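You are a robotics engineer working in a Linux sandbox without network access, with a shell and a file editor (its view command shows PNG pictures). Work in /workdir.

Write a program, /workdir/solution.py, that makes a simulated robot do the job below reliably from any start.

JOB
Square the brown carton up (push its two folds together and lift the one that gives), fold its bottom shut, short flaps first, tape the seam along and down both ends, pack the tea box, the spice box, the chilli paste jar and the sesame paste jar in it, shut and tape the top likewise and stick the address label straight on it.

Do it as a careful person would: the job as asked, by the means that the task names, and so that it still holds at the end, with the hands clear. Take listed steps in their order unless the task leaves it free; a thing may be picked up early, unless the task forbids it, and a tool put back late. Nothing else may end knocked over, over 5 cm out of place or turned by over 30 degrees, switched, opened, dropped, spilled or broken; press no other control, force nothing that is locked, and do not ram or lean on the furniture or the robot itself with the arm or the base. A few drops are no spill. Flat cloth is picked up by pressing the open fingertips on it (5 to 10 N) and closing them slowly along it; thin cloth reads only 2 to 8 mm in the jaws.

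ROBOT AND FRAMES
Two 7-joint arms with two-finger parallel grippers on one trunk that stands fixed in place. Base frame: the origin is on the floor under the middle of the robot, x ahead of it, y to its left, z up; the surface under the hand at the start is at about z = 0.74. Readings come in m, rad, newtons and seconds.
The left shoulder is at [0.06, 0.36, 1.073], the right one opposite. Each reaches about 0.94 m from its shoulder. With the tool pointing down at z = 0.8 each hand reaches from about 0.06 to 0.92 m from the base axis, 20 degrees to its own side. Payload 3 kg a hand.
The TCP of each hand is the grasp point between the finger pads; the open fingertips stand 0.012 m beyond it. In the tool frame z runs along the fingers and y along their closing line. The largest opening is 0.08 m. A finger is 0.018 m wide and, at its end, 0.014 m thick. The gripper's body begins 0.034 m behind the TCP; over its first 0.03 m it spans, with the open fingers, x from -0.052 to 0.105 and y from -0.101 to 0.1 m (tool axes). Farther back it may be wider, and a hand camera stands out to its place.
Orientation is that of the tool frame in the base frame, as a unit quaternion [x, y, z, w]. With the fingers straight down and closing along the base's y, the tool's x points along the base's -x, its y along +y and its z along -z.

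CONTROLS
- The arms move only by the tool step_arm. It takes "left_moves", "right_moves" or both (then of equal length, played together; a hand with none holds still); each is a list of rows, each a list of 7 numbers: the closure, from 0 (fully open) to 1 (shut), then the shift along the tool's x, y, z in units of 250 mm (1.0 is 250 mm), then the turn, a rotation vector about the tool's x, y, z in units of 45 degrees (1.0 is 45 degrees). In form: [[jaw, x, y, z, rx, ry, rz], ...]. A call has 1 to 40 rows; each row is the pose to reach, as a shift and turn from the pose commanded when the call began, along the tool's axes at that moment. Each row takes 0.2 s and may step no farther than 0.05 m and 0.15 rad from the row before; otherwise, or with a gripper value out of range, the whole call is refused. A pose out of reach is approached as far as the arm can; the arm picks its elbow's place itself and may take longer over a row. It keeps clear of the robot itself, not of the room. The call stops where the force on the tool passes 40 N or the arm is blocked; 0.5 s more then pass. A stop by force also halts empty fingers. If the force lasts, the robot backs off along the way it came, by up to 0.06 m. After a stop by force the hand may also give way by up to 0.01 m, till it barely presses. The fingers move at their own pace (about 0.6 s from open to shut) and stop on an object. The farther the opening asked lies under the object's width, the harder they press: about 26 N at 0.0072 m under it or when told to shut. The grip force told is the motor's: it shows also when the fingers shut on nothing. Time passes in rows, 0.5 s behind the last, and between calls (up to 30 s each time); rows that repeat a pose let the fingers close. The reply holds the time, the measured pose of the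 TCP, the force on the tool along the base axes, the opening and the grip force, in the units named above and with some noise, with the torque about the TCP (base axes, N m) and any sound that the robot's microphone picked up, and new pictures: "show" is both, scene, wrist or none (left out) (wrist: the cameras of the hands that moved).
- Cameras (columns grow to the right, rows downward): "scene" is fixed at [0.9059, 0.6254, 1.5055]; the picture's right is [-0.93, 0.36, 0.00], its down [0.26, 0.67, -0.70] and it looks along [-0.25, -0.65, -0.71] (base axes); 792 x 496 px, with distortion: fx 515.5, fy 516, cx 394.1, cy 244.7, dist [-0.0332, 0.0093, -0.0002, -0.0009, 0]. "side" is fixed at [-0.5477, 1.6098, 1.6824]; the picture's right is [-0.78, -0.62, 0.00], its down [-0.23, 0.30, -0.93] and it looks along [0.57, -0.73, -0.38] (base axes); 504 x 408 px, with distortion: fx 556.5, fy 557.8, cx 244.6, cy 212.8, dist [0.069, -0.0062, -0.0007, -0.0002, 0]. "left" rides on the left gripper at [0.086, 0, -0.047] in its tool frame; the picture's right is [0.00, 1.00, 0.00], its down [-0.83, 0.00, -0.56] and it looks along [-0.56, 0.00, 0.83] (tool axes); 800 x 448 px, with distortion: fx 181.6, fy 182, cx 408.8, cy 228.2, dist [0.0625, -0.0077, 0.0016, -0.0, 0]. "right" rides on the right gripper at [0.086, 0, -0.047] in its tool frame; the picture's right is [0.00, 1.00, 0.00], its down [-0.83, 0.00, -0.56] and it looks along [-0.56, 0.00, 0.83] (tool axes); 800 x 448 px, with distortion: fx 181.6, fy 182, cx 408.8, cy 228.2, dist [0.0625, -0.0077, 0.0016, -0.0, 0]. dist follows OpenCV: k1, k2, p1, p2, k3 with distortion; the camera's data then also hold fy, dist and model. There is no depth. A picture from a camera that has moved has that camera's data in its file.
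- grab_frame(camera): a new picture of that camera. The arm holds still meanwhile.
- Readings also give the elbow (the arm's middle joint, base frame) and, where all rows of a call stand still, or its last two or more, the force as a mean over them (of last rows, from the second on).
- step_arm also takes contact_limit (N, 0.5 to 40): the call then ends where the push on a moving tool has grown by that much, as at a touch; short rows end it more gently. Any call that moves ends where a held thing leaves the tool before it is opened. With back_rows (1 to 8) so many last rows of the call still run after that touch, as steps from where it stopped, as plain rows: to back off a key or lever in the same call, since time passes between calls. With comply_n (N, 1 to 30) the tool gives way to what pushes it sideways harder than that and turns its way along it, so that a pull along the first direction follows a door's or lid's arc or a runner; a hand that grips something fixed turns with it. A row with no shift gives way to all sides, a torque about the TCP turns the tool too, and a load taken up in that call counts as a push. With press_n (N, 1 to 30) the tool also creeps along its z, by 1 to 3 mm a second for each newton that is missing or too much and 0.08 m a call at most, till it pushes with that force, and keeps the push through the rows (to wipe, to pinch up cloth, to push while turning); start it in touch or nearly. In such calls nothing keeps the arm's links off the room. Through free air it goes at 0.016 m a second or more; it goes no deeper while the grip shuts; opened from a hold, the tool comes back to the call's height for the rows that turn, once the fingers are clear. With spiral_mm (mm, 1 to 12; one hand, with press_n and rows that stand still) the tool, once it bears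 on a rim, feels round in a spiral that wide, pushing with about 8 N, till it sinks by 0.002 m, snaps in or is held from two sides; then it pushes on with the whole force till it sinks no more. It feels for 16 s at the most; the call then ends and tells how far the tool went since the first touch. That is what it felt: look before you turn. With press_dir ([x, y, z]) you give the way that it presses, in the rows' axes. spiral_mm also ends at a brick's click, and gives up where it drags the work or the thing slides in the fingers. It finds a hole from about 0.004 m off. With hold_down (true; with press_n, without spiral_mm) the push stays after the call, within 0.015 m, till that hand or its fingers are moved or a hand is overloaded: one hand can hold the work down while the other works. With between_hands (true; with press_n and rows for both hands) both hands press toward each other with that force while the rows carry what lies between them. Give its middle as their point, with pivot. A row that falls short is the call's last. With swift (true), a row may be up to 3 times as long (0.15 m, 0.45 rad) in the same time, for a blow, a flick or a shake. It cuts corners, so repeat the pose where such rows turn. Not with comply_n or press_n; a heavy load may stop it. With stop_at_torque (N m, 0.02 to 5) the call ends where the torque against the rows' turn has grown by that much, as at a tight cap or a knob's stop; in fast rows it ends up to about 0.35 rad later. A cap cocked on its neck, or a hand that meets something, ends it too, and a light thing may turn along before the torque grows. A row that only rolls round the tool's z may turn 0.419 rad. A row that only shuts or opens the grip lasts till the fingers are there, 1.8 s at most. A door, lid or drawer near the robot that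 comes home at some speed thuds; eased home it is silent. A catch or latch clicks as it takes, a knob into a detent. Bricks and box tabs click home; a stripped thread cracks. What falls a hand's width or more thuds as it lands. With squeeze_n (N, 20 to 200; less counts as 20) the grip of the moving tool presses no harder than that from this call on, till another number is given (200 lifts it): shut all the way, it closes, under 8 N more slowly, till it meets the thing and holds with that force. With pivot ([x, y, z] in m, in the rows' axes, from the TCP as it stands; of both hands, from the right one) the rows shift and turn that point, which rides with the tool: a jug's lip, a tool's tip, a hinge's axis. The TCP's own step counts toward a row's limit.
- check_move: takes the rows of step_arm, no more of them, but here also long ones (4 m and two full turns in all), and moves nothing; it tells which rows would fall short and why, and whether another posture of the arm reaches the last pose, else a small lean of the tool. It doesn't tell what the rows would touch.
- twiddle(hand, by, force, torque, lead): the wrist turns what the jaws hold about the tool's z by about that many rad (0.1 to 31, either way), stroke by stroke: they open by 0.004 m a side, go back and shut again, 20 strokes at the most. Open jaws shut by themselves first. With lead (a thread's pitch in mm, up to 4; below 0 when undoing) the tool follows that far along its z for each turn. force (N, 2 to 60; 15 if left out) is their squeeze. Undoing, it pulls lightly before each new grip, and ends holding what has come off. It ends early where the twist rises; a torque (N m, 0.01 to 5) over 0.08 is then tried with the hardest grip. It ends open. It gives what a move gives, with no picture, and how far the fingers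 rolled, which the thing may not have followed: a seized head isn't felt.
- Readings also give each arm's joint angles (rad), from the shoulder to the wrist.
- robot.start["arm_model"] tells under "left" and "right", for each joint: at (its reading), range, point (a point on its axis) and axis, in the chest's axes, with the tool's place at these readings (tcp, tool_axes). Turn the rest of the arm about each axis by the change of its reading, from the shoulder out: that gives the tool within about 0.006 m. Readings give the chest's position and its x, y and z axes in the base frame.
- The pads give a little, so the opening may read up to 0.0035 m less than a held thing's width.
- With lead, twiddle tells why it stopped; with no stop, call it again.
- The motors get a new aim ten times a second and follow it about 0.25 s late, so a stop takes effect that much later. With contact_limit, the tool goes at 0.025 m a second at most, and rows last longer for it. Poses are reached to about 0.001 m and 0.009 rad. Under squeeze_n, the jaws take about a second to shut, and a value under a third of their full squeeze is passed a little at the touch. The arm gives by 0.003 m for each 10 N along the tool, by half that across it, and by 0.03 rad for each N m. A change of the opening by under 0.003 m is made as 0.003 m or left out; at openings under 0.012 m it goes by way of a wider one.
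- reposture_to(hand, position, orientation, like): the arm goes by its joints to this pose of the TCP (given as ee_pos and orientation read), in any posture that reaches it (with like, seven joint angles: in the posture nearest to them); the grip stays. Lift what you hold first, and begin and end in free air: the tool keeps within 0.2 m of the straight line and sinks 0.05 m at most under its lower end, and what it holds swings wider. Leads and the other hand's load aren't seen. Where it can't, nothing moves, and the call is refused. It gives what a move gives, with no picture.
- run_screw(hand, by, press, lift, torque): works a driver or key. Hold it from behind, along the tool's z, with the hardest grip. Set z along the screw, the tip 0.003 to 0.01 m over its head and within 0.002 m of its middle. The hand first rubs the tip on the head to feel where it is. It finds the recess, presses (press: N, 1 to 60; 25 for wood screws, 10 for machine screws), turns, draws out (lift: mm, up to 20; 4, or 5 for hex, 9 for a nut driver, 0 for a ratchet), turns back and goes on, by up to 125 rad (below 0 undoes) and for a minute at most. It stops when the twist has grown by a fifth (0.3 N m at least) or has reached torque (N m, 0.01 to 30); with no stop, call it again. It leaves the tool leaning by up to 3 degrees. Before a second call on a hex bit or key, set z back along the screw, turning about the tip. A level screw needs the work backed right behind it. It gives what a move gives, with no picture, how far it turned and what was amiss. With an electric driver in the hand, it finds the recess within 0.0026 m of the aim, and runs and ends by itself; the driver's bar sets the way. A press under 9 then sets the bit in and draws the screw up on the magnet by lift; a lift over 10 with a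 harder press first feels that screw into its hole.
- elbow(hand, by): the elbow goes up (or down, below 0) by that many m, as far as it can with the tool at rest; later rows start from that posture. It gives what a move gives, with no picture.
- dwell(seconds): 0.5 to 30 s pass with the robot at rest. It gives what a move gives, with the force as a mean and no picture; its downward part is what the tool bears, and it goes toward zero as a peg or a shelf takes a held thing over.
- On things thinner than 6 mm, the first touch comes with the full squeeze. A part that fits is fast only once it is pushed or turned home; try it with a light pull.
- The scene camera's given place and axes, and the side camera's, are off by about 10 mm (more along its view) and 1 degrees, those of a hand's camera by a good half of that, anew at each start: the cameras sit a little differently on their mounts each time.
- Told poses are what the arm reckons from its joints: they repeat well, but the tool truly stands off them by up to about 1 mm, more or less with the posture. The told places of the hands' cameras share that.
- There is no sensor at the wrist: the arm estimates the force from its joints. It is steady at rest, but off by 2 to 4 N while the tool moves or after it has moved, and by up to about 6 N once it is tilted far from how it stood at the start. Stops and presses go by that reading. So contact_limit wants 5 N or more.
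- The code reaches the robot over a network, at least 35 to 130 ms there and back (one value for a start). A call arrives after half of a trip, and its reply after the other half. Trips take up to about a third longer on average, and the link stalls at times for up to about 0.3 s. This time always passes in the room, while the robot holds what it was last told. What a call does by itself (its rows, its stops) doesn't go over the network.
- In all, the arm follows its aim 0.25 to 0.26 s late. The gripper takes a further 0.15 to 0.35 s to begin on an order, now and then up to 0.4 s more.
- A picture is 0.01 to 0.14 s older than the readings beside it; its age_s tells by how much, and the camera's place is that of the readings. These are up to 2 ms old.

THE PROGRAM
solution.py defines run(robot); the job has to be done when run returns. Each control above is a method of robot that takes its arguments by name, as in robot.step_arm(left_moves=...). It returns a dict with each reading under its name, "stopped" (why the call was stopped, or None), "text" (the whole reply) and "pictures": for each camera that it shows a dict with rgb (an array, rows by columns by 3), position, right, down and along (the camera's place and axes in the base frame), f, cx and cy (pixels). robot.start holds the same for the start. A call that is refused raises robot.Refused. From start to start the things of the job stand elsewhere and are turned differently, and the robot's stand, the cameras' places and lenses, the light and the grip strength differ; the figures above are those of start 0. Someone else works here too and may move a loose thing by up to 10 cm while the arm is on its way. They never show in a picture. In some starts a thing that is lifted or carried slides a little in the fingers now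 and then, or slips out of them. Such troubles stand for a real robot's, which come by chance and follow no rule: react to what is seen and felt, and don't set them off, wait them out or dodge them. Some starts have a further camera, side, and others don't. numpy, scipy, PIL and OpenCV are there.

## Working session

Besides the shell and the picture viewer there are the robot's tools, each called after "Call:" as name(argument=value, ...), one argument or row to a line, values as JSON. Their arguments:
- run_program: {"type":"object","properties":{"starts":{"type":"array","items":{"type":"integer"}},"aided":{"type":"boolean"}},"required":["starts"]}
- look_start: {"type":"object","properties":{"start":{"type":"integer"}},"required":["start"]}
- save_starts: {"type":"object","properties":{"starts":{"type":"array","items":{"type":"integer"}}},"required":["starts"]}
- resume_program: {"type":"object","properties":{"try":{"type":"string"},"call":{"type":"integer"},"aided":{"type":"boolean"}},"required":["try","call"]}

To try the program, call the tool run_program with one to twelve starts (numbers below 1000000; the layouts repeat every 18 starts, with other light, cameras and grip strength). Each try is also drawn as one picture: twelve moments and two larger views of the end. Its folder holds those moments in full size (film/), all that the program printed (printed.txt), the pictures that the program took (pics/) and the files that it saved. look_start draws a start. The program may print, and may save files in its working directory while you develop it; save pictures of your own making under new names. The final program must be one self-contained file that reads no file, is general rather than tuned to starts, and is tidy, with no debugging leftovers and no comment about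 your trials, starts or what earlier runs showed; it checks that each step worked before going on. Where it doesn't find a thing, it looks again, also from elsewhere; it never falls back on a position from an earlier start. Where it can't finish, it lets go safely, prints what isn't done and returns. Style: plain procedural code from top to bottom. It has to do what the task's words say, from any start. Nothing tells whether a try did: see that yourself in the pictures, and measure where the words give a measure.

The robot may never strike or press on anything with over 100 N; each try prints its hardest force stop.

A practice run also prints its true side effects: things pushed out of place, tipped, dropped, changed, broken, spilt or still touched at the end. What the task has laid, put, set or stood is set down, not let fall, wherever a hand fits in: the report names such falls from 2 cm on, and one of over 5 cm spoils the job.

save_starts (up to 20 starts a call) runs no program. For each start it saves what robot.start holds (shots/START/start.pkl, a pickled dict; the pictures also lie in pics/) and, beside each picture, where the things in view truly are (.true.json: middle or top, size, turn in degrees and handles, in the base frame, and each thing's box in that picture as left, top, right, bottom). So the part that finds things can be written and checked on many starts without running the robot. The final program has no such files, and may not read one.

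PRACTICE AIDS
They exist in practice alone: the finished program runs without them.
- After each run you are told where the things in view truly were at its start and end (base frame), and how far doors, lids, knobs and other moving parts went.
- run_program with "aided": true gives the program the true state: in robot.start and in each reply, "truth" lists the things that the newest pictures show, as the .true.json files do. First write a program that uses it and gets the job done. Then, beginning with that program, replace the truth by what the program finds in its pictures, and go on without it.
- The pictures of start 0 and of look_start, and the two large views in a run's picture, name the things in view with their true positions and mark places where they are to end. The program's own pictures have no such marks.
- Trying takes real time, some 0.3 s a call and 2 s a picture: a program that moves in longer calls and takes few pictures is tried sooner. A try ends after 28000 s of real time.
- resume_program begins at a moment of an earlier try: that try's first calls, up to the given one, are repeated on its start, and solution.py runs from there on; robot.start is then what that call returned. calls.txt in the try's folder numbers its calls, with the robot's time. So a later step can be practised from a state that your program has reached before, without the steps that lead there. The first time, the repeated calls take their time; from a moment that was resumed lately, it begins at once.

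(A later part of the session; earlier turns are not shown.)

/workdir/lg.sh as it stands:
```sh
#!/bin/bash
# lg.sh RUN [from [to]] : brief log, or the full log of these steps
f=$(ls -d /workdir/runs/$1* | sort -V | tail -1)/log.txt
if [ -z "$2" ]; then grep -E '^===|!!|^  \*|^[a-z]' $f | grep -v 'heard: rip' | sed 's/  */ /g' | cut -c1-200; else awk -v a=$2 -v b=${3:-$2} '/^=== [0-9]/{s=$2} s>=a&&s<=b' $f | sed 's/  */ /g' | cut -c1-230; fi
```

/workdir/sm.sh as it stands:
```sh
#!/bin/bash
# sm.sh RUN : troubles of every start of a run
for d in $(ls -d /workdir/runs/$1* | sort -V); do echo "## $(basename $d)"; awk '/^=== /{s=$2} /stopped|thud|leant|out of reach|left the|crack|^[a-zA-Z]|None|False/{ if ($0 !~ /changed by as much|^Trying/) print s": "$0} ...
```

Call:
run_program(
  starts=[18,19,22,23,27,29],
  aided=true,
)

```text
start 18: the program ran to its end; ended at 416 s after 158 calls; force stops 1, the hardest at 71 N; side effects: none; picture: runs/048_start18/film.png
truly, at the start (base frame, m): brown carton middle [0.626, 0.048, 0.742], turned -62.0 degrees; tea box middle [0.836, 0.203, 0.777], turned -18.0 degrees; brown carton inside top [0.587, 0.028, 0.818], turned -62.0 degrees; spice box middle [0.665, 0.35, 0.775], turned 113.0 degrees; chilli paste jar middle [0.686, 0.228, 0.777], turned 111.0 degrees; sesame paste jar middle [0.565, 0.314, 0.773], turned 84.0 degrees; address label middle [0.811, -0.238, 0.815], turned -106.0 degrees; brown carton back bottom flap middle [0.617, -0.126, 0.751], turned to 0.0 degrees (shut 90.0, open 0.0); label feeder middle [0.836, -0.245, 0.777], turned -106.0 degrees; brown carton back wall middle [0.696, -0.084, 0.751], turned to 178.0 degrees (shut 90.0, open 0.0); red tape gun middle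 [0.719, -0.413, 0.769], turned -3.0 degrees; brown carton left wall middle [0.612, 0.075, 0.748], turned to 2.0 degrees (shut 90.0, open 0.0); brown carton left top flap middle [0.687, 0.114, 0.748], turned to 0.0 degrees (shut 90.0, open 0.0); brown carton back top flap middle [0.774, -0.043, 0.751], turned to 0.0 degrees (shut 90.0, open 0.0); brown carton left bottom flap middle [0.537, 0.036, 0.748], turned to 0.0 degrees (shut 90.0, open 0.0); brown carton front top flap middle [0.705, 0.09, 0.742], turned to 0.0 degrees (shut 90.0, open 0.0)
truly, at the end (base frame, m): brown carton middle [0.593, -0.047, 0.866], turned 1.0 degrees; tea box middle [0.52, 0.704, 0.777], turned -90.0 degrees; brown carton inside top [0.592, 0.03, 0.911], turned 1.0 degrees; spice box middle [0.518, 0.806, 0.775], turned 90.0 degrees; chilli paste jar middle [0.62, 0.703, 0.777], turned 102.0 degrees; sesame paste jar middle [0.619, 0.804, 0.773], turned -9.0 degrees; address label middle [0.811, -0.238, 0.815], turned -106.0 degrees; brown carton back bottom flap middle [0.597, 0.068, 0.917], turned to 90.3 degrees (shut 90.0, open 0.0); brown carton back wall middle [0.597, 0.106, 0.866], turned to 92.5 degrees (shut 90.0, open 0.0); brown carton left bottom flap middle [0.526, 0.027, 0.913], turned to 90.0 degrees (shut 90.0, open 0.0); brown carton right bottom flap middle [0.664, 0.033, 0.913], turned to 90.0 degrees (shut 90.0, open 0.0); brown carton front bottom flap middle [0.593, -0.009, 0.917], turned to 90.3 degrees (shut 90.0, open 0.0); brown carton left wall middle [0.488, 0.028, 0.866], turned to 87.5 degrees (shut 90.0, open 0.0); red tape gun middle [0.749, -0.466, 0.769], turned -2.0 degrees; brown carton back top flap middle [0.597, 0.105, 0.778], turned to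 1.7 degrees (shut 90.0, open 0.0); brown carton right wall middle [0.702, 0.032, 0.866], turned to 87.5 degrees (shut 90.0, open 0.0)
truly, parts that move: brown carton back bottom flap turns from 90 (shut) to 0 (open) degrees: 0 at the start, 0 to 90.3 on the way, 90.3 at the end; brown carton back wall turns from 90 (shut) to 0 (open) degrees: 178 at the start, 45 to 178 on the way, 92.5 at the end; brown carton left wall turns from 90 (shut) to 0 (open) degrees: 2 at the start, 2 to 135 on the way, 87.5 at the end; brown carton left top flap turns from 90 (shut) to 0 (open) degrees: 0 at the start, 0 to 0 on the way, -0 at the end; brown carton back top flap turns from 90 (shut) to 0 (open) degrees: 0 at the start, 0 to 1.7 on the way, 1.7 at the end; brown carton left bottom flap turns from 90 (shut) to 0 (open) degrees: 0 at the start, 0 to 109.6 on the way, 90 at the end; brown carton front top flap turns from 90 (shut) to 0 (open) degrees: 0 at the start, 0 to 3.1 on the way, 0.8 at the end; brown carton front bottom flap turns from 90 (shut) to 0 (open) degrees: 0 at the start, 0 to 90.4 on the way, 90.3 at the end

start 19: the program ran to its end; ended at 527 s after 201 calls; force stops 1, the hardest at 40 N; side effects: none; picture: runs/048_start19/film.png
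truly, at the start (base frame, m): brown carton middle [0.618, -0.026, 0.742], turned -105.0 degrees; tea box middle [0.678, 0.196, 0.777], turned -18.0 degrees; brown carton inside top [0.575, -0.015, 0.818], turned -105.0 degrees; spice box middle [0.817, 0.13, 0.775], turned -100.0 degrees; chilli paste jar middle [0.463, 0.158, 0.777], turned 2.0 degrees; sesame paste jar middle [0.793, -0.057, 0.773], turned -4.0 degrees; address label middle [0.855, -0.383, 0.815], turned -80.0 degrees; brown carton back top flap middle [0.666, -0.193, 0.751], turned to 0.0 degrees (shut 90.0, open 0.0); red tape gun middle [0.59, -0.48, 0.769], turned 15.0 degrees; brown carton back wall middle [0.58, -0.171, 0.751], turned to 178.0 degrees (shut 90.0, open 0.0); brown carton left bottom flap middle [0.544, 0.025, 0.748], turned to 0.0 degrees (shut 90.0, open 0.0); brown carton right bottom flap middle [0.49, -0.179, 0.744], turned to -0.0 degrees (shut 90.0, open 0.0); brown carton back bottom flap middle [0.494, -0.148, 0.751], turned to 0.0 degrees (shut 90.0, open 0.0); brown carton front bottom flap middle [0.532, -0.003, 0.742], turned to 0.0 degrees (shut 90.0, open 0.0); brown carton left wall middle [0.626, 0.003, 0.748], turned to 2.0 degrees (shut 90.0, open 0.0); label feeder middle [0.88, -0.379, 0.777], turned -80.0 degrees
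truly, at the end (base frame, m): brown carton middle [0.563, -0.048, 0.792], turned -179.0 degrees; tea box middle [0.513, 0.06, 0.785], turned -88.0 degrees; brown carton inside top [0.561, 0.029, 0.748], turned -179.0 degrees; spice box middle [0.58, 0.569, 0.775], turned -90.0 degrees; chilli paste jar middle [0.603, -0.004, 0.784], turned -95.0 degrees; sesame paste jar middle [0.516, -0.009, 0.78], turned -44.0 degrees; address label middle [0.855, -0.383, 0.815], turned -80.0 degrees; brown carton back top flap middle [0.552, 0.136, 0.866], turned to -52.8 degrees (shut 90.0, open 0.0); red tape gun middle [0.589, -0.479, 0.769], turned 15.0 degrees; brown carton front top flap middle [0.564, -0.078, 0.866], turned to -53.0 degrees (shut 90.0, open 0.0); brown carton back wall middle [0.553, 0.105, 0.792], turned to 92.6 degrees (shut 90.0, open 0.0); brown carton left top flap middle [0.696, 0.034, 0.862], turned to -54.0 degrees (shut 90.0, open 0.0); brown carton right top flap middle [0.421, 0.024, 0.862], turned to -53.7 degrees (shut 90.0, open 0.0)
truly, parts that move: brown carton back top flap turns from 90 (shut) to 0 (open) degrees: 0 at the start, -100.2 to 1.4 on the way, -52.8 at the end; brown carton back wall turns from 90 (shut) to 0 (open) degrees: 178 at the start, 45 to 178 on the way, 92.6 at the end; brown carton left bottom flap turns from 90 (shut) to 0 (open) degrees: 0 at the start, 0 to 111.5 on the way, 89.8 at the end; brown carton right bottom flap turns from 90 (shut) to 0 (open) degrees: -0 at the start, -0 to 110.3 on the way, 89.8 at the end; brown carton back bottom flap turns from 90 (shut) to 0 (open) degrees: 0 at the start, 0 to 90.3 on the way, 90.1 at the end; brown carton front bottom flap turns from 90 (shut) to 0 (open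) degrees: 0 at the start, 0 to 90.4 on the way, 90.1 at the end; brown carton left wall turns from 90 (shut) to 0 (open) degrees: 2 at the start, 2 to 135 on the way, 87.4 at the end; brown carton front top flap turns from 90 (shut) to 0 (open) degrees: 0 at the start, -100.5 to 3.4 on the way, -53 at the end

start 22: the program ran to its end; ended at 516 s after 201 calls; force stops 0; side effects: none; picture: runs/048_start22/film.png
truly, at the start (base frame, m): brown carton middle [0.642, 0.007, 0.742], turned -78.0 degrees; tea box middle [0.889, 0.156, 0.777], turned -61.0 degrees; brown carton inside top [0.599, -0.003, 0.818], turned -78.0 degrees; spice box middle [0.777, 0.207, 0.775], turned -36.0 degrees; chilli paste jar middle [0.675, 0.218, 0.777], turned -146.0 degrees; sesame paste jar middle [0.57, 0.171, 0.773], turned 110.0 degrees; address label middle [0.929, -0.334, 0.815], turned -91.0 degrees; brown carton back bottom flap middle [0.588, -0.159, 0.751], turned to 0.0 degrees (shut 90.0, open 0.0); brown carton back wall middle [0.675, -0.14, 0.751], turned to 178.0 degrees (shut 90.0, open 0.0); brown carton front bottom flap middle [0.556, -0.012, 0.742], turned to 0.0 degrees (shut 90.0, open 0.0); brown carton left bottom flap middle [0.553, 0.018, 0.748], turned to 0.0 degrees (shut 90.0, open 0.0); brown carton back top flap middle [0.761, -0.121, 0.751], turned to 0.0 degrees (shut 90.0, open 0.0); brown carton left wall middle [0.636, 0.036, 0.748], turned to 2.0 degrees (shut 90.0, open 0.0); brown carton left top flap middle [0.719, 0.054, 0.748], turned to 0.0 degrees (shut 90.0, open 0.0); red tape gun middle [0.693, -0.472, 0.769], turned 4.0 degrees; brown carton front top flap middle [0.729, 0.026, 0.742], turned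 to 0.0 degrees (shut 90.0, open 0.0)
truly, at the end (base frame, m): brown carton middle [0.623, -0.05, 0.792], turned 177.0 degrees; tea box middle [0.58, 0.063, 0.785], turned -92.0 degrees; brown carton inside top [0.626, 0.026, 0.748], turned 177.0 degrees; spice box middle [0.571, 0.711, 0.775], turned -90.0 degrees; chilli paste jar middle [0.666, -0.011, 0.784], turned 117.0 degrees; sesame paste jar middle [0.582, -0.008, 0.78], turned 18.0 degrees; address label middle [0.929, -0.334, 0.815], turned -91.0 degrees; brown carton back top flap middle [0.625, 0.134, 0.866], turned to -53.1 degrees (shut 90.0, open 0.0); brown carton front top flap middle [0.621, -0.081, 0.866], turned to -53.0 degrees (shut 90.0, open 0.0); red tape gun middle [0.697, -0.472, 0.769], turned 4.0 degrees; brown carton back wall middle [0.623, 0.103, 0.792], turned to 92.6 degrees (shut 90.0, open 0.0); brown carton right top flap middle [0.485, 0.031, 0.862], turned to -54.0 degrees (shut 90.0, open 0.0)
truly, parts that move: brown carton back bottom flap turns from 90 (shut) to 0 (open) degrees: 0 at the start, -0.2 to 90.3 on the way, 90.1 at the end; brown carton back wall turns from 90 (shut) to 0 (open) degrees: 178 at the start, 45 to 178 on the way, 92.6 at the end; brown carton front bottom flap turns from 90 (shut) to 0 (open) degrees: 0 at the start, -0.1 to 90.3 on the way, 90.1 at the end; brown carton left bottom flap turns from 90 (shut) to 0 (open) degrees: 0 at the start, 0 to 110.7 on the way, 89.8 at the end; brown carton back top flap turns from 90 (shut) to 0 (open) degrees: 0 at the start, -100.7 to 0.6 on the way, -53.1 at the end; brown carton left wall turns from 90 (shut) to 0 (open) degrees: 2 at the start, 2 to 135 on the way, 87.4 at the end; brown carton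 left top flap turns from 90 (shut) to 0 (open) degrees: 0 at the start, -100.5 to 0 on the way, -53.1 at the end; brown carton front top flap turns from 90 (shut) to 0 (open) degrees: 0 at the start, -100.5 to 2.3 on the way, -53 at the end

start 23: the program ran to its end; ended at 530 s after 203 calls; force stops 2, the hardest at 40 N; side effects: none; picture: runs/048_start23/film.png
truly, at the start (base frame, m): brown carton middle [0.595, -0.055, 0.742], turned -90.0 degrees; tea box middle [0.774, 0.159, 0.777], turned 61.0 degrees; brown carton inside top [0.55, -0.055, 0.818], turned -90.0 degrees; spice box middle [0.573, 0.183, 0.775], turned -171.0 degrees; chilli paste jar middle [0.437, 0.126, 0.777], turned -61.0 degrees; sesame paste jar middle [0.687, 0.281, 0.773], turned -143.0 degrees; address label middle [0.8, -0.36, 0.815], turned -90.0 degrees; brown carton back wall middle [0.595, -0.205, 0.751], turned to 178.0 degrees (shut 90.0, open 0.0); brown carton back top flap middle [0.684, -0.205, 0.751], turned to 0.0 degrees (shut 90.0, open 0.0); brown carton left bottom flap middle [0.51, -0.025, 0.748], turned to 0.0 degrees (shut 90.0, open 0.0); brown carton back bottom flap middle [0.506, -0.205, 0.751], turned to 0.0 degrees (shut 90.0, open 0.0); brown carton left wall middle [0.595, -0.025, 0.748], turned to 2.0 degrees (shut 90.0, open 0.0); brown carton front bottom flap middle [0.506, -0.055, 0.742], turned to 0.0 degrees (shut 90.0, open 0.0); brown carton left top flap middle [0.68, -0.025, 0.748], turned to 0.0 degrees (shut 90.0, open 0.0); label feeder middle [0.826, -0.36, 0.777], turned -90.0 degrees; red tape gun middle [0.629, -0.498, 0.769], turned 5.0 degrees
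truly, at the end (base frame, m): brown carton middle [0.562, -0.047, 0.792], turned -178.0 degrees; tea box middle [0.513, 0.062, 0.785], turned 93.0 degrees; brown carton inside top [0.559, 0.03, 0.748], turned -178.0 degrees; spice box middle [0.478, 0.686, 0.775], turned -90.0 degrees; chilli paste jar middle [0.599, -0.004, 0.784], turned -154.0 degrees; sesame paste jar middle [0.519, -0.009, 0.78], turned -131.0 degrees; address label middle [0.8, -0.36, 0.815], turned -90.0 degrees; brown carton back top flap middle [0.548, 0.136, 0.866], turned to -52.9 degrees (shut 90.0, open 0.0); brown carton front top flap middle [0.564, -0.078, 0.866], turned to -53.1 degrees (shut 90.0, open 0.0); red tape gun middle [0.631, -0.495, 0.769], turned 5.0 degrees; brown carton back wall middle [0.549, 0.106, 0.792], turned to 92.6 degrees (shut 90.0, open 0.0); brown carton left top flap middle [0.693, 0.037, 0.862], turned to -53.7 degrees (shut 90.0, open 0.0); label feeder middle [0.826, -0.36, 0.777], turned -90.0 degrees; brown carton right top flap middle [0.419, 0.022, 0.862], turned to -53.4 degrees (shut 90.0, open 0.0)
truly, parts that move: brown carton back wall turns from 90 (shut) to 0 (open) degrees: 178 at the start, 45 to 178 on the way, 92.6 at the end; brown carton back top flap turns from 90 (shut) to 0 (open) degrees: 0 at the start, -100.2 to 1 on the way, -52.9 at the end; brown carton left bottom flap turns from 90 (shut) to 0 (open) degrees: 0 at the start, 0 to 111.5 on the way, 89.9 at the end; brown carton back bottom flap turns from 90 (shut) to 0 (open) degrees: 0 at the start, 0 to 90.3 on the way, 90.2 at the end; brown carton left wall turns from 90 (shut) to 0 (open) degrees: 2 at the start, 2 to 135 on the way, 87.4 at the end; brown carton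 front bottom flap turns from 90 (shut) to 0 (open) degrees: 0 at the start, 0 to 90.4 on the way, 90.2 at the end; brown carton left top flap turns from 90 (shut) to 0 (open) degrees: 0 at the start, -101.6 to 0 on the way, -53.7 at the end; brown carton front top flap turns from 90 (shut) to 0 (open) degrees: 0 at the start, -100.6 to 2.2 on the way, -53.1 at the end

start 27: the program ran to its end; ended at 242 s after 91 calls; force stops 0; side effects: none; picture: runs/048_start27/film.png
truly, at the start (base frame, m): brown carton middle [0.627, 0.03, 0.742], turned -71.0 degrees; tea box middle [0.671, 0.327, 0.777], turned -81.0 degrees; brown carton inside top [0.585, 0.015, 0.818], turned -71.0 degrees; spice box middle [0.637, 0.213, 0.775], turned 142.0 degrees; chilli paste jar middle [0.866, 0.182, 0.777], turned -15.0 degrees; sesame paste jar middle [0.759, 0.247, 0.773], turned 84.0 degrees; address label middle [0.916, -0.255, 0.815], turned -91.0 degrees; brown carton back bottom flap middle [0.592, -0.141, 0.751], turned to 0.0 degrees (shut 90.0, open 0.0); brown carton back wall middle [0.676, -0.112, 0.751], turned to 178.0 degrees (shut 90.0, open 0.0); brown carton front bottom flap middle [0.543, 0.001, 0.742], turned to 0.0 degrees (shut 90.0, open 0.0); brown carton left bottom flap middle [0.537, 0.03, 0.748], turned to 0.0 degrees (shut 90.0, open 0.0); red tape gun middle [0.709, -0.31, 0.769], turned 17.0 degrees; brown carton left wall middle [0.617, 0.058, 0.748], turned to 2.0 degrees (shut 90.0, open 0.0); brown carton back top flap middle [0.76, -0.083, 0.751], turned to 0.0 degrees (shut 90.0, open 0.0); brown carton front top flap middle [0.711, 0.059, 0.742], turned to 0.0 degrees (shut 90.0, open 0.0); brown carton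 left top flap middle [0.698, 0.086, 0.748], turned to 0.0 degrees (shut 90.0, open 0.0)
truly, at the end (base frame, m): brown carton middle [0.554, 0.162, 0.866], turned -90.0 degrees; tea box middle [0.666, 0.809, 0.777], turned -90.0 degrees; brown carton inside top [0.631, 0.162, 0.911], turned -90.0 degrees; spice box middle [0.567, 0.81, 0.775], turned 90.0 degrees; chilli paste jar middle [0.566, 0.703, 0.777], turned -44.0 degrees; sesame paste jar middle [0.668, 0.704, 0.773], turned 82.0 degrees; address label middle [0.916, -0.255, 0.815], turned -91.0 degrees; brown carton left bottom flap middle [0.631, 0.236, 0.932], turned to 60.9 degrees (shut 90.0, open 0.0); brown carton front bottom flap middle [0.555, 0.162, 0.955], turned to 1.5 degrees (shut 90.0, open 0.0); brown carton left wall middle [0.631, 0.269, 0.866], turned to 89.9 degrees (shut 90.0, open 0.0); brown carton back bottom flap middle [0.708, 0.162, 0.955], turned to 0.0 degrees (shut 90.0, open 0.0); brown carton right bottom flap middle [0.631, 0.088, 0.933], turned to 58.0 degrees (shut 90.0, open 0.0); brown carton left top flap middle [0.631, 0.269, 0.782], turned to 0.0 degrees (shut 90.0, open 0.0); brown carton back wall middle [0.708, 0.162, 0.866], turned to 90.1 degrees (shut 90.0, open 0.0); brown carton front top flap middle [0.554, 0.162, 0.778], turned to 0.7 degrees (shut 90.0, open 0.0); red tape gun middle [0.709, -0.31, 0.769], turned 17.0 degrees
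truly, parts that move: brown carton back bottom flap turns from 90 (shut) to 0 (open) degrees: 0 at the start, 0 to 0 on the way, 0 at the end; brown carton back wall turns from 90 (shut) to 0 (open) degrees: 178 at the start, 45 to 178 on the way, 90.1 at the end; brown carton front bottom flap turns from 90 (shut) to 0 (open) degrees: 0 at the start, 0 to 1.6 on the way, 1.5 at the end; brown carton left bottom flap turns from 90 (shut) to 0 (open) degrees: 0 at the start, 0 to 111.9 on the way, 60.9 at the end; brown carton left wall turns from 90 (shut) to 0 (open) degrees: 2 at the start, 2 to 135 on the way, 89.9 at the end; brown carton back top flap turns from 90 (shut) to 0 (open) degrees: 0 at the start, 0 to 0 on the way, 0 at the end; brown carton front top flap turns from 90 (shut) to 0 (open) degrees: 0 at the start, 0 to 0.7 on the way, 0.7 at the end; brown carton left top flap turns from 90 (shut) to 0 (open) degrees: 0 at the start, 0 to 0 on the way, 0 at the end

start 29: the program ran to its end; ended at 484 s after 179 calls; force stops 0; side effects: none; picture: runs/048_start29/film.png
truly, at the start (base frame, m): brown carton middle [0.666, -0.014, 0.742], turned -87.0 degrees; tea box middle [0.789, 0.19, 0.777], turned 177.0 degrees; brown carton inside top [0.621, -0.016, 0.818], turned -87.0 degrees; spice box middle [0.596, 0.204, 0.775], turned 147.0 degrees; chilli paste jar middle [0.699, 0.211, 0.777], turned 19.0 degrees; sesame paste jar middle [0.877, 0.136, 0.773], turned 173.0 degrees; address label middle [0.923, -0.302, 0.815], turned -88.0 degrees; brown carton back bottom flap middle [0.584, -0.168, 0.751], turned to 0.0 degrees (shut 90.0, open 0.0); brown carton back wall middle [0.673, -0.164, 0.751], turned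 to 178.0 degrees (shut 90.0, open 0.0); brown carton back top flap middle [0.762, -0.159, 0.751], turned to 0.0 degrees (shut 90.0, open 0.0); brown carton front bottom flap middle [0.577, -0.018, 0.742], turned to 0.0 degrees (shut 90.0, open 0.0); brown carton left bottom flap middle [0.58, 0.012, 0.748], turned to 0.0 degrees (shut 90.0, open 0.0); brown carton left wall middle [0.664, 0.016, 0.748], turned to 2.0 degrees (shut 90.0, open 0.0); brown carton front top flap middle [0.755, -0.01, 0.742], turned to 0.0 degrees (shut 90.0, open 0.0); brown carton left top flap middle [0.749, 0.02, 0.748], turned to 0.0 degrees (shut 90.0, open 0.0); label feeder middle [0.949, -0.301, 0.777], turned -88.0 degrees
truly, at the end (base frame, m): brown carton middle [0.677, -0.05, 0.866], turned -5.0 degrees; tea box middle [0.715, 0.744, 0.777], turned 90.0 degrees; brown carton inside top [0.683, 0.027, 0.911], turned -5.0 degrees; spice box middle [0.715, 0.639, 0.775], turned 90.0 degrees; chilli paste jar middle [0.615, 0.638, 0.777], turned 18.0 degrees; sesame paste jar middle [0.616, 0.744, 0.773], turned 113.0 degrees; address label middle [0.923, -0.302, 0.815], turned -88.0 degrees; brown carton back bottom flap middle [0.693, 0.065, 0.917], turned to 90.0 degrees (shut 90.0, open 0.0); brown carton back wall middle [0.696, 0.103, 0.866], turned to 92.5 degrees (shut 90.0, open 0.0); brown carton left bottom flap middle [0.618, 0.031, 0.913], turned to 89.7 degrees (shut 90.0, open 0.0); brown carton left wall middle [0.58, 0.036, 0.866], turned to 87.5 degrees (shut 90.0, open 0.0); brown carton front bottom flap middle [0.68, -0.012, 0.917], turned to 90.0 degrees (shut 90.0, open 0.0); brown carton right bottom flap middle [0.755, 0.022, 0.913], turned to 89.7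 degrees (shut 90.0, open 0.0); brown carton back top flap middle [0.696, 0.102, 0.778], turned to 1.2 degrees (shut 90.0, open 0.0)
truly, parts that move: brown carton back bottom flap turns from 90 (shut) to 0 (open) degrees: 0 at the start, -0.1 to 90.1 on the way, 90 at the end; brown carton back wall turns from 90 (shut) to 0 (open) degrees: 178 at the start, 45 to 178 on the way, 92.5 at the end; brown carton back top flap turns from 90 (shut) to 0 (open) degrees: 0 at the start, 0 to 1.9 on the way, 1.2 at the end; brown carton front bottom flap turns from 90 (shut) to 0 (open) degrees: 0 at the start, 0 to 90.3 on the way, 90 at the end; brown carton left bottom flap turns from 90 (shut) to 0 (open) degrees: 0 at the start, 0 to 109.4 on the way, 89.7 at the end; brown carton left wall turns from 90 (shut) to 0 (open) degrees: 2 at the start, 2 to 135 on the way, 87.5 at the end; brown carton front top flap turns from 90 (shut) to 0 (open) degrees: 0 at the start, 0 to 5 on the way, 0.5 at the end; brown carton left top flap turns from 90 (shut) to 0 (open) degrees: 0 at the start, 0 to 0 on the way, -0 at the end
```

```bash
cd /workdir && ./sm.sh 048 190 12
```

```text
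## 048_start18
1: * good spice box None (54 17) true 714,350,775 y111 t0 
8: gun in hand [-0.8 1.4 0.4] 0.62
8: [117] r:667,-426,852 e0,0,32 F-0,2,2 w0 !!heard: thud; stopped in row 19 (right hand): the held thing left the tool; the commanded pose is now the measured one 
8: failed move:129 < return_gun:1195 < tape_seam:1266 < go:1496 RuntimeError: stopped in row 19 (right hand): the held thing left the tool; the commanded pose is no
8: gun in hand [0.5 0.6 6.1] 0.65
8: [147] r:669,-425,995 e1,1,176 F-0,4,1 w0 !!heard: thud; stopped in row 15 (right hand): the held thing left the tool; the commanded pose is now the measured one 
8: failed move:129 < return_gun:1195 < tape_seam:1266 < go:1496 RuntimeError: stopped in row 15 (right hand): the held thing left the tool; the commanded pose is no
8: [154] r:658,-448,910 e-15,32,-0 F-2,3,1 w80 !!stopped in row 3 (right hand): the force on the tool passed its limit at 71 N (the readings are from after the stop); the commanded pose is n
8: failed move:129 < look:261 < pick_gun:1142 < tape_seam:1263 RuntimeError: stopped in row 3 (right hand): the force on the tool passed its limit at 71 N (the rea
8: Could not tape the bottom: stopped in row 3 (right hand): the force on the tool passed its limit at 71 N (the readings are from after the stop); the commanded pose is now the measured one
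## 048_start19
8: gun in hand [-1.8 0.2 -0.2] 0.67
8: tape444447777777788887818787877777
14: [164] l:570,-32,930 e10,8,-5 F2,4,-1 w80 !!left hand out of reach, approached as far as the arm can: row 2 (row 2: the arm would meet the other arm; short by 0.014 m and 0.0 rad)
14: failed move:129 < look:261 < pack_goods:1118 < go:1496 RuntimeError: a pose was out of reach
14: [180] l:543,-30,926 e-16,12,-9 F-0,3,-1 w80 !!left hand out of reach, approached as far as the arm can: row 2 (row 2: the arm would meet the other arm; short by 0.021 m and 0.0 rad)
14: failed move:129 < look:261 < pack_goods:1118 < go:1496 RuntimeError: a pose was out of reach
14: [181] l:544,-30,993 e0,-0,-67 F-1,4,-3 w80 !!left hand out of reach, approached as far as the arm can: row 7 (row 7: the arm would meet the other arm; short by 0.022 m and 0.0 rad) 
14: [196] l:556,-32,933 e-4,9,-3 F1,3,-1 w80 !!left hand out of reach, approached as far as the arm can: row 3 (row 3: the arm would meet the other arm; short by 0.01 m and 0.0 rad)
14: failed move:129 < look:261 < pack_goods:1118 < go:1496 RuntimeError: a pose was out of reach
14: Could not pack the goods: a pose was out of reach. 
14: [197] l:555,-26,1042 e-0,5,-18 F2,1,-1 w80 !!stopped in row 9 (left hand): the force on the tool passed its limit at 40 N (the readings are from after the stop) (hand on the other arm); 
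## 048_start22
8: gun in hand [ 3.3 0.3 -0.2] 0.66
8: tape555556566777777989197777777776
14: [165] l:637,-32,926 e17,12,-9 F1,2,-0 w80 !!left hand out of reach, approached as far as the arm can: row 2 (row 2: the arm would meet the other arm; short by 0.021 m and 0.0 rad)
14: failed move:129 < look:261 < pack_goods:1118 < go:1496 RuntimeError: a pose was out of reach
14: [181] l:607,-33,929 e-13,10,-7 F2,4,0 w80 !!left hand out of reach, approached as far as the arm can: row 2 (row 2: the arm would meet the other arm; short by 0.017 m and 0.0 rad)
14: failed move:129 < look:261 < pack_goods:1118 < go:1496 RuntimeError: a pose was out of reach
14: [197] l:614,-32,932 e-6,12,-4 F2,3,-0 w80 !!left hand out of reach, approached as far as the arm can: row 3 (row 3: the arm would meet the other arm; short by 0.012 m and 0.0 rad)
14: failed move:129 < look:261 < pack_goods:1118 < go:1496 RuntimeError: a pose was out of reach
14: Could not pack the goods: a pose was out of reach. 
## 048_start23
8: gun in hand [-0.7 -0.4 0.1] 0.69
8: tape444457777766666888897677766665
14: [167] l:564,-33,930 e6,7,-6 F-0,-0,-2 w80 !!left hand out of reach, approached as far as the arm can: row 2 (row 2: the arm would meet the other arm; short by 0.012 m and 0.0 rad)
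14: failed move:129 < look:261 < pack_goods:1118 < go:1496 RuntimeError: a pose was out of reach
14: [168] l:564,-27,1043 e0,6,-17 F-1,0,-1 w80 !!stopped in row 9 (left hand): the force on the tool passed its limit at 40 N (the readings are from after the stop) (hand on the other arm); 
14: [183] l:549,-32,928 e-10,9,-8 F-0,0,-2 w80 !!left hand out of reach, approached as far as the arm can: row 2 (row 2: the arm would meet the other arm; short by 0.017 m and 0.0 rad)
14: failed move:129 < look:261 < pack_goods:1118 < go:1496 RuntimeError: a pose was out of reach
14: [199] l:556,-32,930 e-3,9,-5 F-0,-1,-2 w80 !!left hand out of reach, approached as far as the arm can: row 3 (row 3: the arm would meet the other arm; short by 0.011 m and 0.0 rad)
14: failed move:129 < look:261 < pack_goods:1118 < go:1496 RuntimeError: a pose was out of reach
14: Could not pack the goods: a pose was out of reach. 
14: [200] l:556,-24,1044 e-0,7,-16 F1,-1,-3 w80 !!stopped in row 9 (left hand): the force on the tool passed its limit at 40 N (the readings are from after the stop) (hand on the other arm);
## 048_start27
6: [75] l:608,367,1116 e-1,-75,-0 F1,-2,-0 w80 r:608,67,1066 e0,-96,92 F-1,1,1 w40 !!right hand out of reach, approached as far as the arm can: row 5 (row 5: the arm is stretched; short by 0
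6: failed move:129 < turn_carton:1016 < <lambda>:1398 < go:1496 RuntimeError: a pose was out of reach
6: [81] l:610,367,1116 e0,-76,-0 F2,-2,0 w80 r:610,67,1064 e1,-95,88 F-2,3,2 w40 !!right hand out of reach, approached as far as the arm can: row 5 (row 5: the arm is stretched; short by 0.0
6: failed move:129 < turn_carton:1016 < <lambda>:1398 < go:1496 RuntimeError: a pose was out of reach
6: [87] l:610,366,1116 e0,-76,0 F-0,-2,-1 w80 r:609,66,1065 e1,-95,90 F-0,2,2 w40 !!right hand out of reach, approached as far as the arm can: row 5 (row 5: the arm is stretched; short by 0.
6: failed move:129 < turn_carton:1016 < <lambda>:1398 < go:1496 RuntimeError: a pose was out of reach
6: Could not turn the carton lengthwise: a pose was out of reach. 
## 048_start29
8: gun in hand [ 0.1 -0.7 0.3] 0.68
8: [118] l:778,49,1033 e-34,37,24 F-1,1,-0 w80 r:571,5,1034 e27,-38,26 F1,-0,0 w80 !!left hand out of reach, approached as far as the arm can: row 10 (row 10: the arm is stretched; short by 
8: failed move:129 < look:261 < tape_is_whole:1249 < tape_seam:1268 RuntimeError: stopped in row 11 (left hand): the arm was blocked (arm near the other arm); the comma
8: [119] l:778,49,1040 e-1,0,-20 F-0,2,-2 w80 !!left hand out of reach, approached as far as the arm can: row 4 (row 4: the arm would meet the other arm; short by 0.007 m and 0.0 rad) 
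8: [120] r:571,5,1038 e0,0,-22 F1,0,-0 w80 !!right hand out of reach, approached as far as the arm can: row 4 (row 4: the arm would meet the other arm; short by 0.01 m and 0.0 rad) 
8: gun in hand [ 1. -1.1 0.1] 0.68
8: [153] l:771,62,1039 e-44,48,30 F2,-1,-2 w80 r:582,-8,1040 e36,-48,31 F1,-1,-1 w80 !!left hand out of reach, approached as far as the arm can: row 10 (row 10: the arm would meet the other 
8: failed move:129 < look:261 < tape_is_whole:1249 < tape_seam:1268 RuntimeError: stopped in row 10 (left hand): the arm was blocked (arm near the other arm); the comma
8: gun in hand [-0.8 -0.3 -0.5] 0.68
8: [168] l:616,34,996 e0,1,71 F-1,1,0 w52 r:851,14,1151 e-15,3,99 F0,3,-4 w22 !!right hand out of reach, approached as far as the arm can: row 1 (row 1: the arm is stretched; short by 0.012 
8: failed move:129 < roll_tape:1226 < tape_seam:1265 < go:1496 RuntimeError: a pose was out of reach
8: Could not tape the bottom: a pose was out of reach. 
```

```bash
cd /workdir && ./lg.sh 048_start18 8 | cut -c1-200 | head -70; ./lg.sh 048_start27 5 6 | head -20; ./lg.sh 048_start29 8 | sed -n '28,40p'; ./lg.sh 048_start29 0 | tail -8
```

```text
=== 8 tape the bottom t=245.7
[93] r:642,-427,911 F1,1,2 w80 |C585,-50,866 y-1 t90 I586,27,911 w88 b:52/48/89/89 t:./1/./.
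 * gun 718,-411 -2.4 (88 90) true 719,-413,769 y-3 t0 
[94] r:668,-426,820 F-1,2,1 w48 
[95] r:668,-426,769 F0,1,2 w48 
[96] r:668,-426,770 F-2,2,1 w22 !!rol276,-490,-150 T-0.10 
[97] r:668,-426,919 F1,-0,-4 w22 !!rol276,-490,-0 T0.42 
[98] l:612,225,1179 F1,1,1 w80 r:667,26,1201 e1,2,-2 F1,3,-6 w22 !!rol61,2,88 T0.29 
[99] l:612,225,1179 F0,1,1 w80 |C585,-50,866 y-1 t90 I586,27,911 w88 b:52/48/89/89 t:./1/./.
[100] l:480,137,1179 F-1,1,1 w80 |C585,-50,866 y-1 t90 I586,27,911 w88 b:52/48/89/89 t:./1/-0/.
gun in hand [-0.8 1.4 0.4] 0.62
[101] l:516,26,1006 e-2,-1,0 F0,-0,0 w52 r:758,25,1150 e1,3,-1 F1,3,-5 w22 !!rol136,3,39 T0.12 
[102] l:517,27,931 e-1,0,6 F-0,1,15 w51 r:770,23,1051 F1,2,-5 w22 !!rol130,0,-56 T0.12 
[103] l:517,27,931 e-1,0,6 F-1,1,16 w51 r:752,23,1052 e2,0,-0 F6,3,-6 w22 !!rol118,-0,-57 T-0.67 
[104] l:517,27,931 e-1,0,6 F0,1,15 w51 r:675,24,1118 F2,3,1 w22 !!heard: rip, rip, rip, rip; rol34,1,11 T0.39 
[105] l:588,108,933 e-2,-0,-0 F-0,0,0 w60 
[106] l:588,108,899 e-2,0,6 F-4,1,18 w62 
[107] l:588,108,899 e-2,-0,6 F-3,0,17 w62 r:453,28,1121 F1,4,1 w22 !!heard: rip, rip, rip, rip; rol-101,1,10 T-0.09 
[108] l:588,108,899 e-2,-0,6 F-3,0,18 w62 r:322,29,1040 F0,4,-5 w22 q0.3,-0.4,0.5,2.8,2.5,1.0,-0.5 el-6,-340,1392 !!rol-120,1,-7 T0.29 
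[109] l:589,108,899 e-1,-0,6 F-1,-1,16 w62 r:328,30,1042 e-0,2,-2 F-6,4,-5 w22 q0.3,-0.4,0.5,2.8,2.5,1.0,-0.5 el0,-338,1393 !!heard: rip; rol-116,2,-9 T0.96 
[110] l:589,108,899 e-0,-0,6 F-0,-1,16 w62 r:332,30,1042 e-0,2,-1 F-6,4,-7 w23 q0.3,-0.4,0.5,2.8,2.5,1.0,-0.5 el3,-337,1394 !!rol-112,2,-8 T0.96 
[111] l:589,108,899 e-0,-0,6 F0,-1,16 w62 r:335,30,1042 e-1,2,-1 F-6,4,-6 w23 q0.3,-0.4,0.5,2.8,2.5,1.0,-0.5 el6,-336,1394 !!rol-110,2,-9 T1.04 
[112] l:589,108,899 e-0,-0,6 F-0,-1,16 w62 r:339,29,990 e-1,1,-2 F-5,5,-5 w24 q0.3,-0.2,0.5,2.8,2.5,1.1,-0.7 el64,-317,1397 !!heard: rip; rol-105,1,-61 T1.02 
[113] l:591,109,899 e1,1,6 F6,-1,15 w62 r:402,31,1045 e-3,4,3 F-13,5,6 w24 !!heard: snap; rol-111,4,-54 T1.24 
[114] l:591,109,899 e1,1,6 F5,-0,17 w62 r:352,30,1148 e1,2,-0 F0,3,-6 w22 !!rol-139,2,59 T0.31 
[115] l:589,187,1013 F0,0,1 w60 
[116] r:464,-122,1168 F1,3,-7 w22 !!rol3,-150,99 T0.44 
[117] r:667,-426,852 e0,0,32 F-0,2,2 w0 !!heard: thud; stopped in row 19 (right hand): the held thing left the tool; the commanded pose is now the measured one 
failed move:129 < return_gun:1195 < tape_seam:1266 < go:1496 RuntimeError: stopped in row 19 (right hand): the held thing left the tool; the commanded pose is no
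Trying again to tape the bottom: stopped in row 19 (right hand): the held thing left the tool; the commanded pose is now the measured one.
[118] l:589,188,1060 F-0,-1,1 w69 
[119] r:666,-426,1060 F-0,2,1 w16 
[120] reposture_to l:550,360,1100 e-39,172,40 F-2,1,-2 w69 
[121] reposture_to r:550,-360,1100 e-117,66,40 F1,2,1 w16 
[122] l:569,176,1117 F0,1,0 w80 r:568,-124,1116 F-0,1,2 w80 |C590,-48,866 y1 t90 I589,29,911 w88 b:90/90/90/90 t:1/2/./.
 * carton True 592,30 y0.0 sk2.7 81/80/83/83 (94 -1) true 589,29,911 y1 t 88 b:90/90/90/90 t:1/2/./.
=== 8 tape the bottom t=325.7
[123] r:642,-426,910 F-1,1,1 w80 |C590,-48,866 y1 t90 I589,29,911 w88 b:90/90/90/90 t:./././.
 * gun 725,-405 -1.6 (87 92) true 725,-407,769 y-2 t0 
[124] r:675,-420,820 F-2,2,2 w48 
[125] r:674,-420,769 F1,1,2 w48 
[126] r:674,-420,769 F0,2,2 w22 !!rol273,-491,-150 T0.01 
[127] r:674,-421,919 F-0,3,-3 w22 !!rol273,-491,0 T0.42 
[128] l:611,230,1178 F-0,-0,1 w80 r:670,31,1203 e2,1,0 F-0,1,-5 w22 !!rol62,2,90 T0.29 
[129] l:612,230,1178 F-1,0,1 w80 |C590,-48,866 y1 t90 I589,29,911 w88 b:90/90/90/90 t:./2/./.
[130] l:482,139,1179 F-1,-0,0 w80 r:671,31,1202 e2,1,-0 F0,4,-6 w22 !!rol61,1,90 T0.22 |C590,-48,866 y1 t90 I589,29,911 w88 b:90/90/90/. t:./2/-0/0
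gun in hand [0.5 0.6 6.1] 0.65
[131] l:520,29,1006 F-0,1,0 w52 r:762,30,1150 F2,4,-5 w22 !!rol136,0,40 T0.35 
[132] l:520,29,931 e-1,-1,6 F-3,1,13 w52 r:774,30,1051 e2,1,-0 F0,2,-4 w22 !!rol132,1,-55 T0.15 
[133] l:520,29,931 e-1,-1,6 F-4,1,13 w52 r:755,29,1052 e3,-0,1 F6,3,-6 w22 !!rol119,-0,-56 T-0.54 
[134] l:520,29,931 e-1,-1,6 F-3,1,12 w52 r:678,29,1117 e1,-0,2 F2,2,-0 w22 !!heard: rip, rip, rip, rip; rol35,1,11 T0.38 
[135] l:591,112,933 F0,1,2 w60 
[136] l:590,111,899 e-1,-1,6 F-2,1,22 w62 
[137] l:590,111,899 e-1,-1,6 F-2,1,22 w62 r:456,30,1121 F0,3,2 w22 !!heard: rip, rip, rip, rip; rol-101,0,11 T-0.11 
[138] l:590,111,899 e-1,-1,6 F-2,1,21 w62 r:327,30,1041 F-0,4,-4 w22 q0.3,-0.4,0.6,2.8,2.6,0.8,-0.5 el-16,-338,1390 !!rol-121,1,-7 T0.52 
[139] l:591,111,899 e-1,-1,6 F-1,0,21 w62 r:332,30,1042 F-5,3,-3 w22 q0.3,-0.4,0.6,2.8,2.6,0.8,-0.5 el-11,-336,1391 !!heard: rip; rol-117,1,-8 T0.97 
[140] l:591,111,899 e-1,-1,6 F-1,0,21 w62 r:335,31,1042 e-0,2,-0 F-6,3,-4 w23 q0.3,-0.4,0.6,2.8,2.6,0.8,-0.5 el-8,-335,1391 !!rol-114,2,-9 T0.95 
[141] l:591,111,899 e-1,-1,6 F-1,0,21 w62 r:337,30,1042 F-5,3,-5 w23 q0.3,-0.4,0.6,2.8,2.5,0.8,-0.5 el-7,-334,1392 !!rol-112,1,-9 T1.02 
[142] l:591,111,899 e-1,-1,6 F-1,0,21 w62 r:339,31,991 e-1,2,-0 F-3,5,-7 w24 q0.3,-0.2,0.6,2.8,2.6,0.9,-0.7 el48,-315,1396 !!heard: rip; rol-109,2,-59 T0.91 
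[143] l:593,112,899 e1,0,6 F4,1,20 w62 r:402,31,1044 e-3,2,3 F-13,4,4 w24 !!heard: snap; rol-116,4,-54 T1.00 
[144] l:593,112,899 e1,0,6 F4,1,20 w62 r:356,30,1147 F-1,4,-5 w22 !!rol-141,1,59 T0.26 
[145] l:591,193,1012 F1,0,0 w60 r:357,31,1147 e2,2,0 F-0,5,-7 w22 !!rol-138,1,60 T0.29 
[146] r:468,-121,1168 F1,4,-5 w22 !!rol0,-151,100 T0.33 
[147] r:669,-425,995 e1,1,176 F-0,4,1 w0 !!heard: thud; stopped in row 15 (right hand): the held thing left the tool; the commanded pose is now the measured one 
failed move:129 < return_gun:1195 < tape_seam:1266 < go:1496 RuntimeError: stopped in row 15 (right hand): the held thing left the tool; the commanded pose is no
Trying again to tape the bottom: stopped in row 15 (right hand): the held thing left the tool; the commanded pose is now the measured one.
[148] l:591,192,1060 F0,1,0 w69 
[149] r:669,-425,1060 F-0,3,1 w16 
[150] reposture_to l:550,360,1100 e-41,168,40 F0,-1,-0 w69 
[151] reposture_to r:550,-360,1100 e-119,65,39 F-1,1,0 w16 
=== 5 fold the bottom's short flaps t=180.2
[70] l:630,325,1020 F-1,-4,-1 w0 r:628,0,1020 F-1,4,2 w0 
[71] l:630,235,921 e1,-3,3 F1,-7,5 w0 r:627,91,922 e-1,3,3 F-2,5,6 w0 
[72] l:630,255,967 F-1,-4,-0 w0 r:629,70,968 F-2,1,1 w0 
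[73] l:630,256,1028 F-0,-4,-1 w0 r:629,71,1029 F-1,4,0 w0 
[74] l:609,313,1116 F1,-2,-1 w80 r:609,13,1117 F0,2,1 w80 |C554,162,866 y-90 t90 I631,162,911 w90 b:2/0/61/58 t:././0/0
 * carton True 630,163 y-0.8 sk-0.8 74/59/-1/93 (78 1) true 631,162,911 y-90 t 90 b:2/0/61/58 t:././0/0
=== 6 turn the carton lengthwise t=197.9
[75] l:608,367,1116 e-1,-75,-0 F1,-2,-0 w80 r:608,67,1066 e0,-96,92 F-1,1,1 w40 !!right hand out of reach, approached as far as the arm can: row 5 (row 5: the arm is stretched; short by 0.012 m and 0.087 rad) 
failed move:129 < turn_carton:1016 < <lambda>:1398 < go:1496 RuntimeError: a pose was out of reach
Trying again to turn the carton lengthwise: a pose was out of reach.
[76] l:609,367,1060 F1,-2,-0 w80 
[77] r:609,66,1059 F-2,2,1 w40 
[78] reposture_to l:549,360,1100 e-59,-7,40 F0,-2,-0 w80 
[79] reposture_to r:550,-361,1099 e-59,-428,39 F0,2,1 w40 
[80] l:610,312,1116 F1,-2,0 w80 r:610,12,1116 F0,1,0 w80 |C554,162,866 y-90 t90 I631,162,911 w90 b:2/0/61/58 t:././0/0
 * carton True 630,162 y-90.2 sk0.1 -1/91/-1/72 (73 0) true 631,162,911 y-90 t 90 b:2/0/61/58 t:././0/0
=== 6 turn the carton lengthwise t=213.4
[81] l:610,367,1116 e0,-76,-0 F2,-2,0 w80 r:610,67,1064 e1,-95,88 F-2,3,2 w40 !!right hand out of reach, approached as far as the arm can: row 5 (row 5: the arm is stretched; short by 0.011 m and 0.087 rad) 
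failed move:129 < turn_carton:1016 < <lambda>:1398 < go:1496 RuntimeError: a pose was out of reach
[113] r:829,-469,771 F0,2,-4 w22 !!rol407,-473,-145 T-0.03 
[114] r:829,-470,818 F-0,0,-2 w48 
[115] r:829,-470,1038 F1,-1,-1 w48 
[116] l:663,173,1116 e1,-2,0 F-1,0,0 w80 r:662,-127,1119 e0,-2,3 F0,1,-0 w80 |C673,-49,866 y-6 t90 I681,27,911 w88 b:90/90/90/90 t:0/2/./.
[117] reposture_to l:663,172,1116 F-0,0,-1 w80 
 * carton True 683,27 y-6.5 sk1.8 81/82/83/84 (93 -1) true 681,27,911 y-6 t 88 b:90/90/90/90 t:0/2/./.
[118] l:778,49,1033 e-34,37,24 F-1,1,-0 w80 r:571,5,1034 e27,-38,26 F1,-0,0 w80 !!left hand out of reach, approached as far as the arm can: row 10 (row 10: the arm is stretched; short by 0.012 m and 0.087 rad); right hand out of r
failed move:129 < look:261 < tape_is_whole:1249 < tape_seam:1268 RuntimeError: stopped in row 11 (left hand): the arm was blocked (arm near the other arm); the comma
Trying again to tape the bottom: stopped in row 11 (left hand): the arm was blocked (arm near the other arm); the commanded pose is now the measured one.
[119] l:778,49,1040 e-1,0,-20 F-0,2,-2 w80 !!left hand out of reach, approached as far as the arm can: row 4 (row 4: the arm would meet the other arm; short by 0.007 m and 0.0 rad) 
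[120] r:571,5,1038 e0,0,-22 F1,0,-0 w80 !!right hand out of reach, approached as far as the arm can: row 4 (row 4: the arm would meet the other arm; short by 0.01 m and 0.0 rad) 
[121] reposture_to l:550,359,1100 e-228,310,60 F1,1,-1 w80 
[122] reposture_to r:550,-360,1100 e-21,-364,63 F1,1,-1 w80 
 * flat 669,-87 2.7 (88 93 59 1) true 666,-14,742 y-87 t0 
 * good tea box 788,190 176.6 (89 83) true 789,190,777 y177 t0 
 * good spice box 595,205 146.9 (73 88) true 596,204,775 y147 t0 
 * good chilli paste jar 698,212 1.1 (64 94) true 699,211,777 y19 t0 
 * good sesame paste jar 876,136 -37.6 (80 88) true 877,136,773 y173 t0 
 * flat 669,-87 2.7 (87 94 59 1) true 666,-14,742 y-87 t0 
 * gun 876,-450 1.4 (79 87) 
 * label 922,-301 2.3 (24 44 86 65 24) true 923,-302,815 y-88 t0 
```

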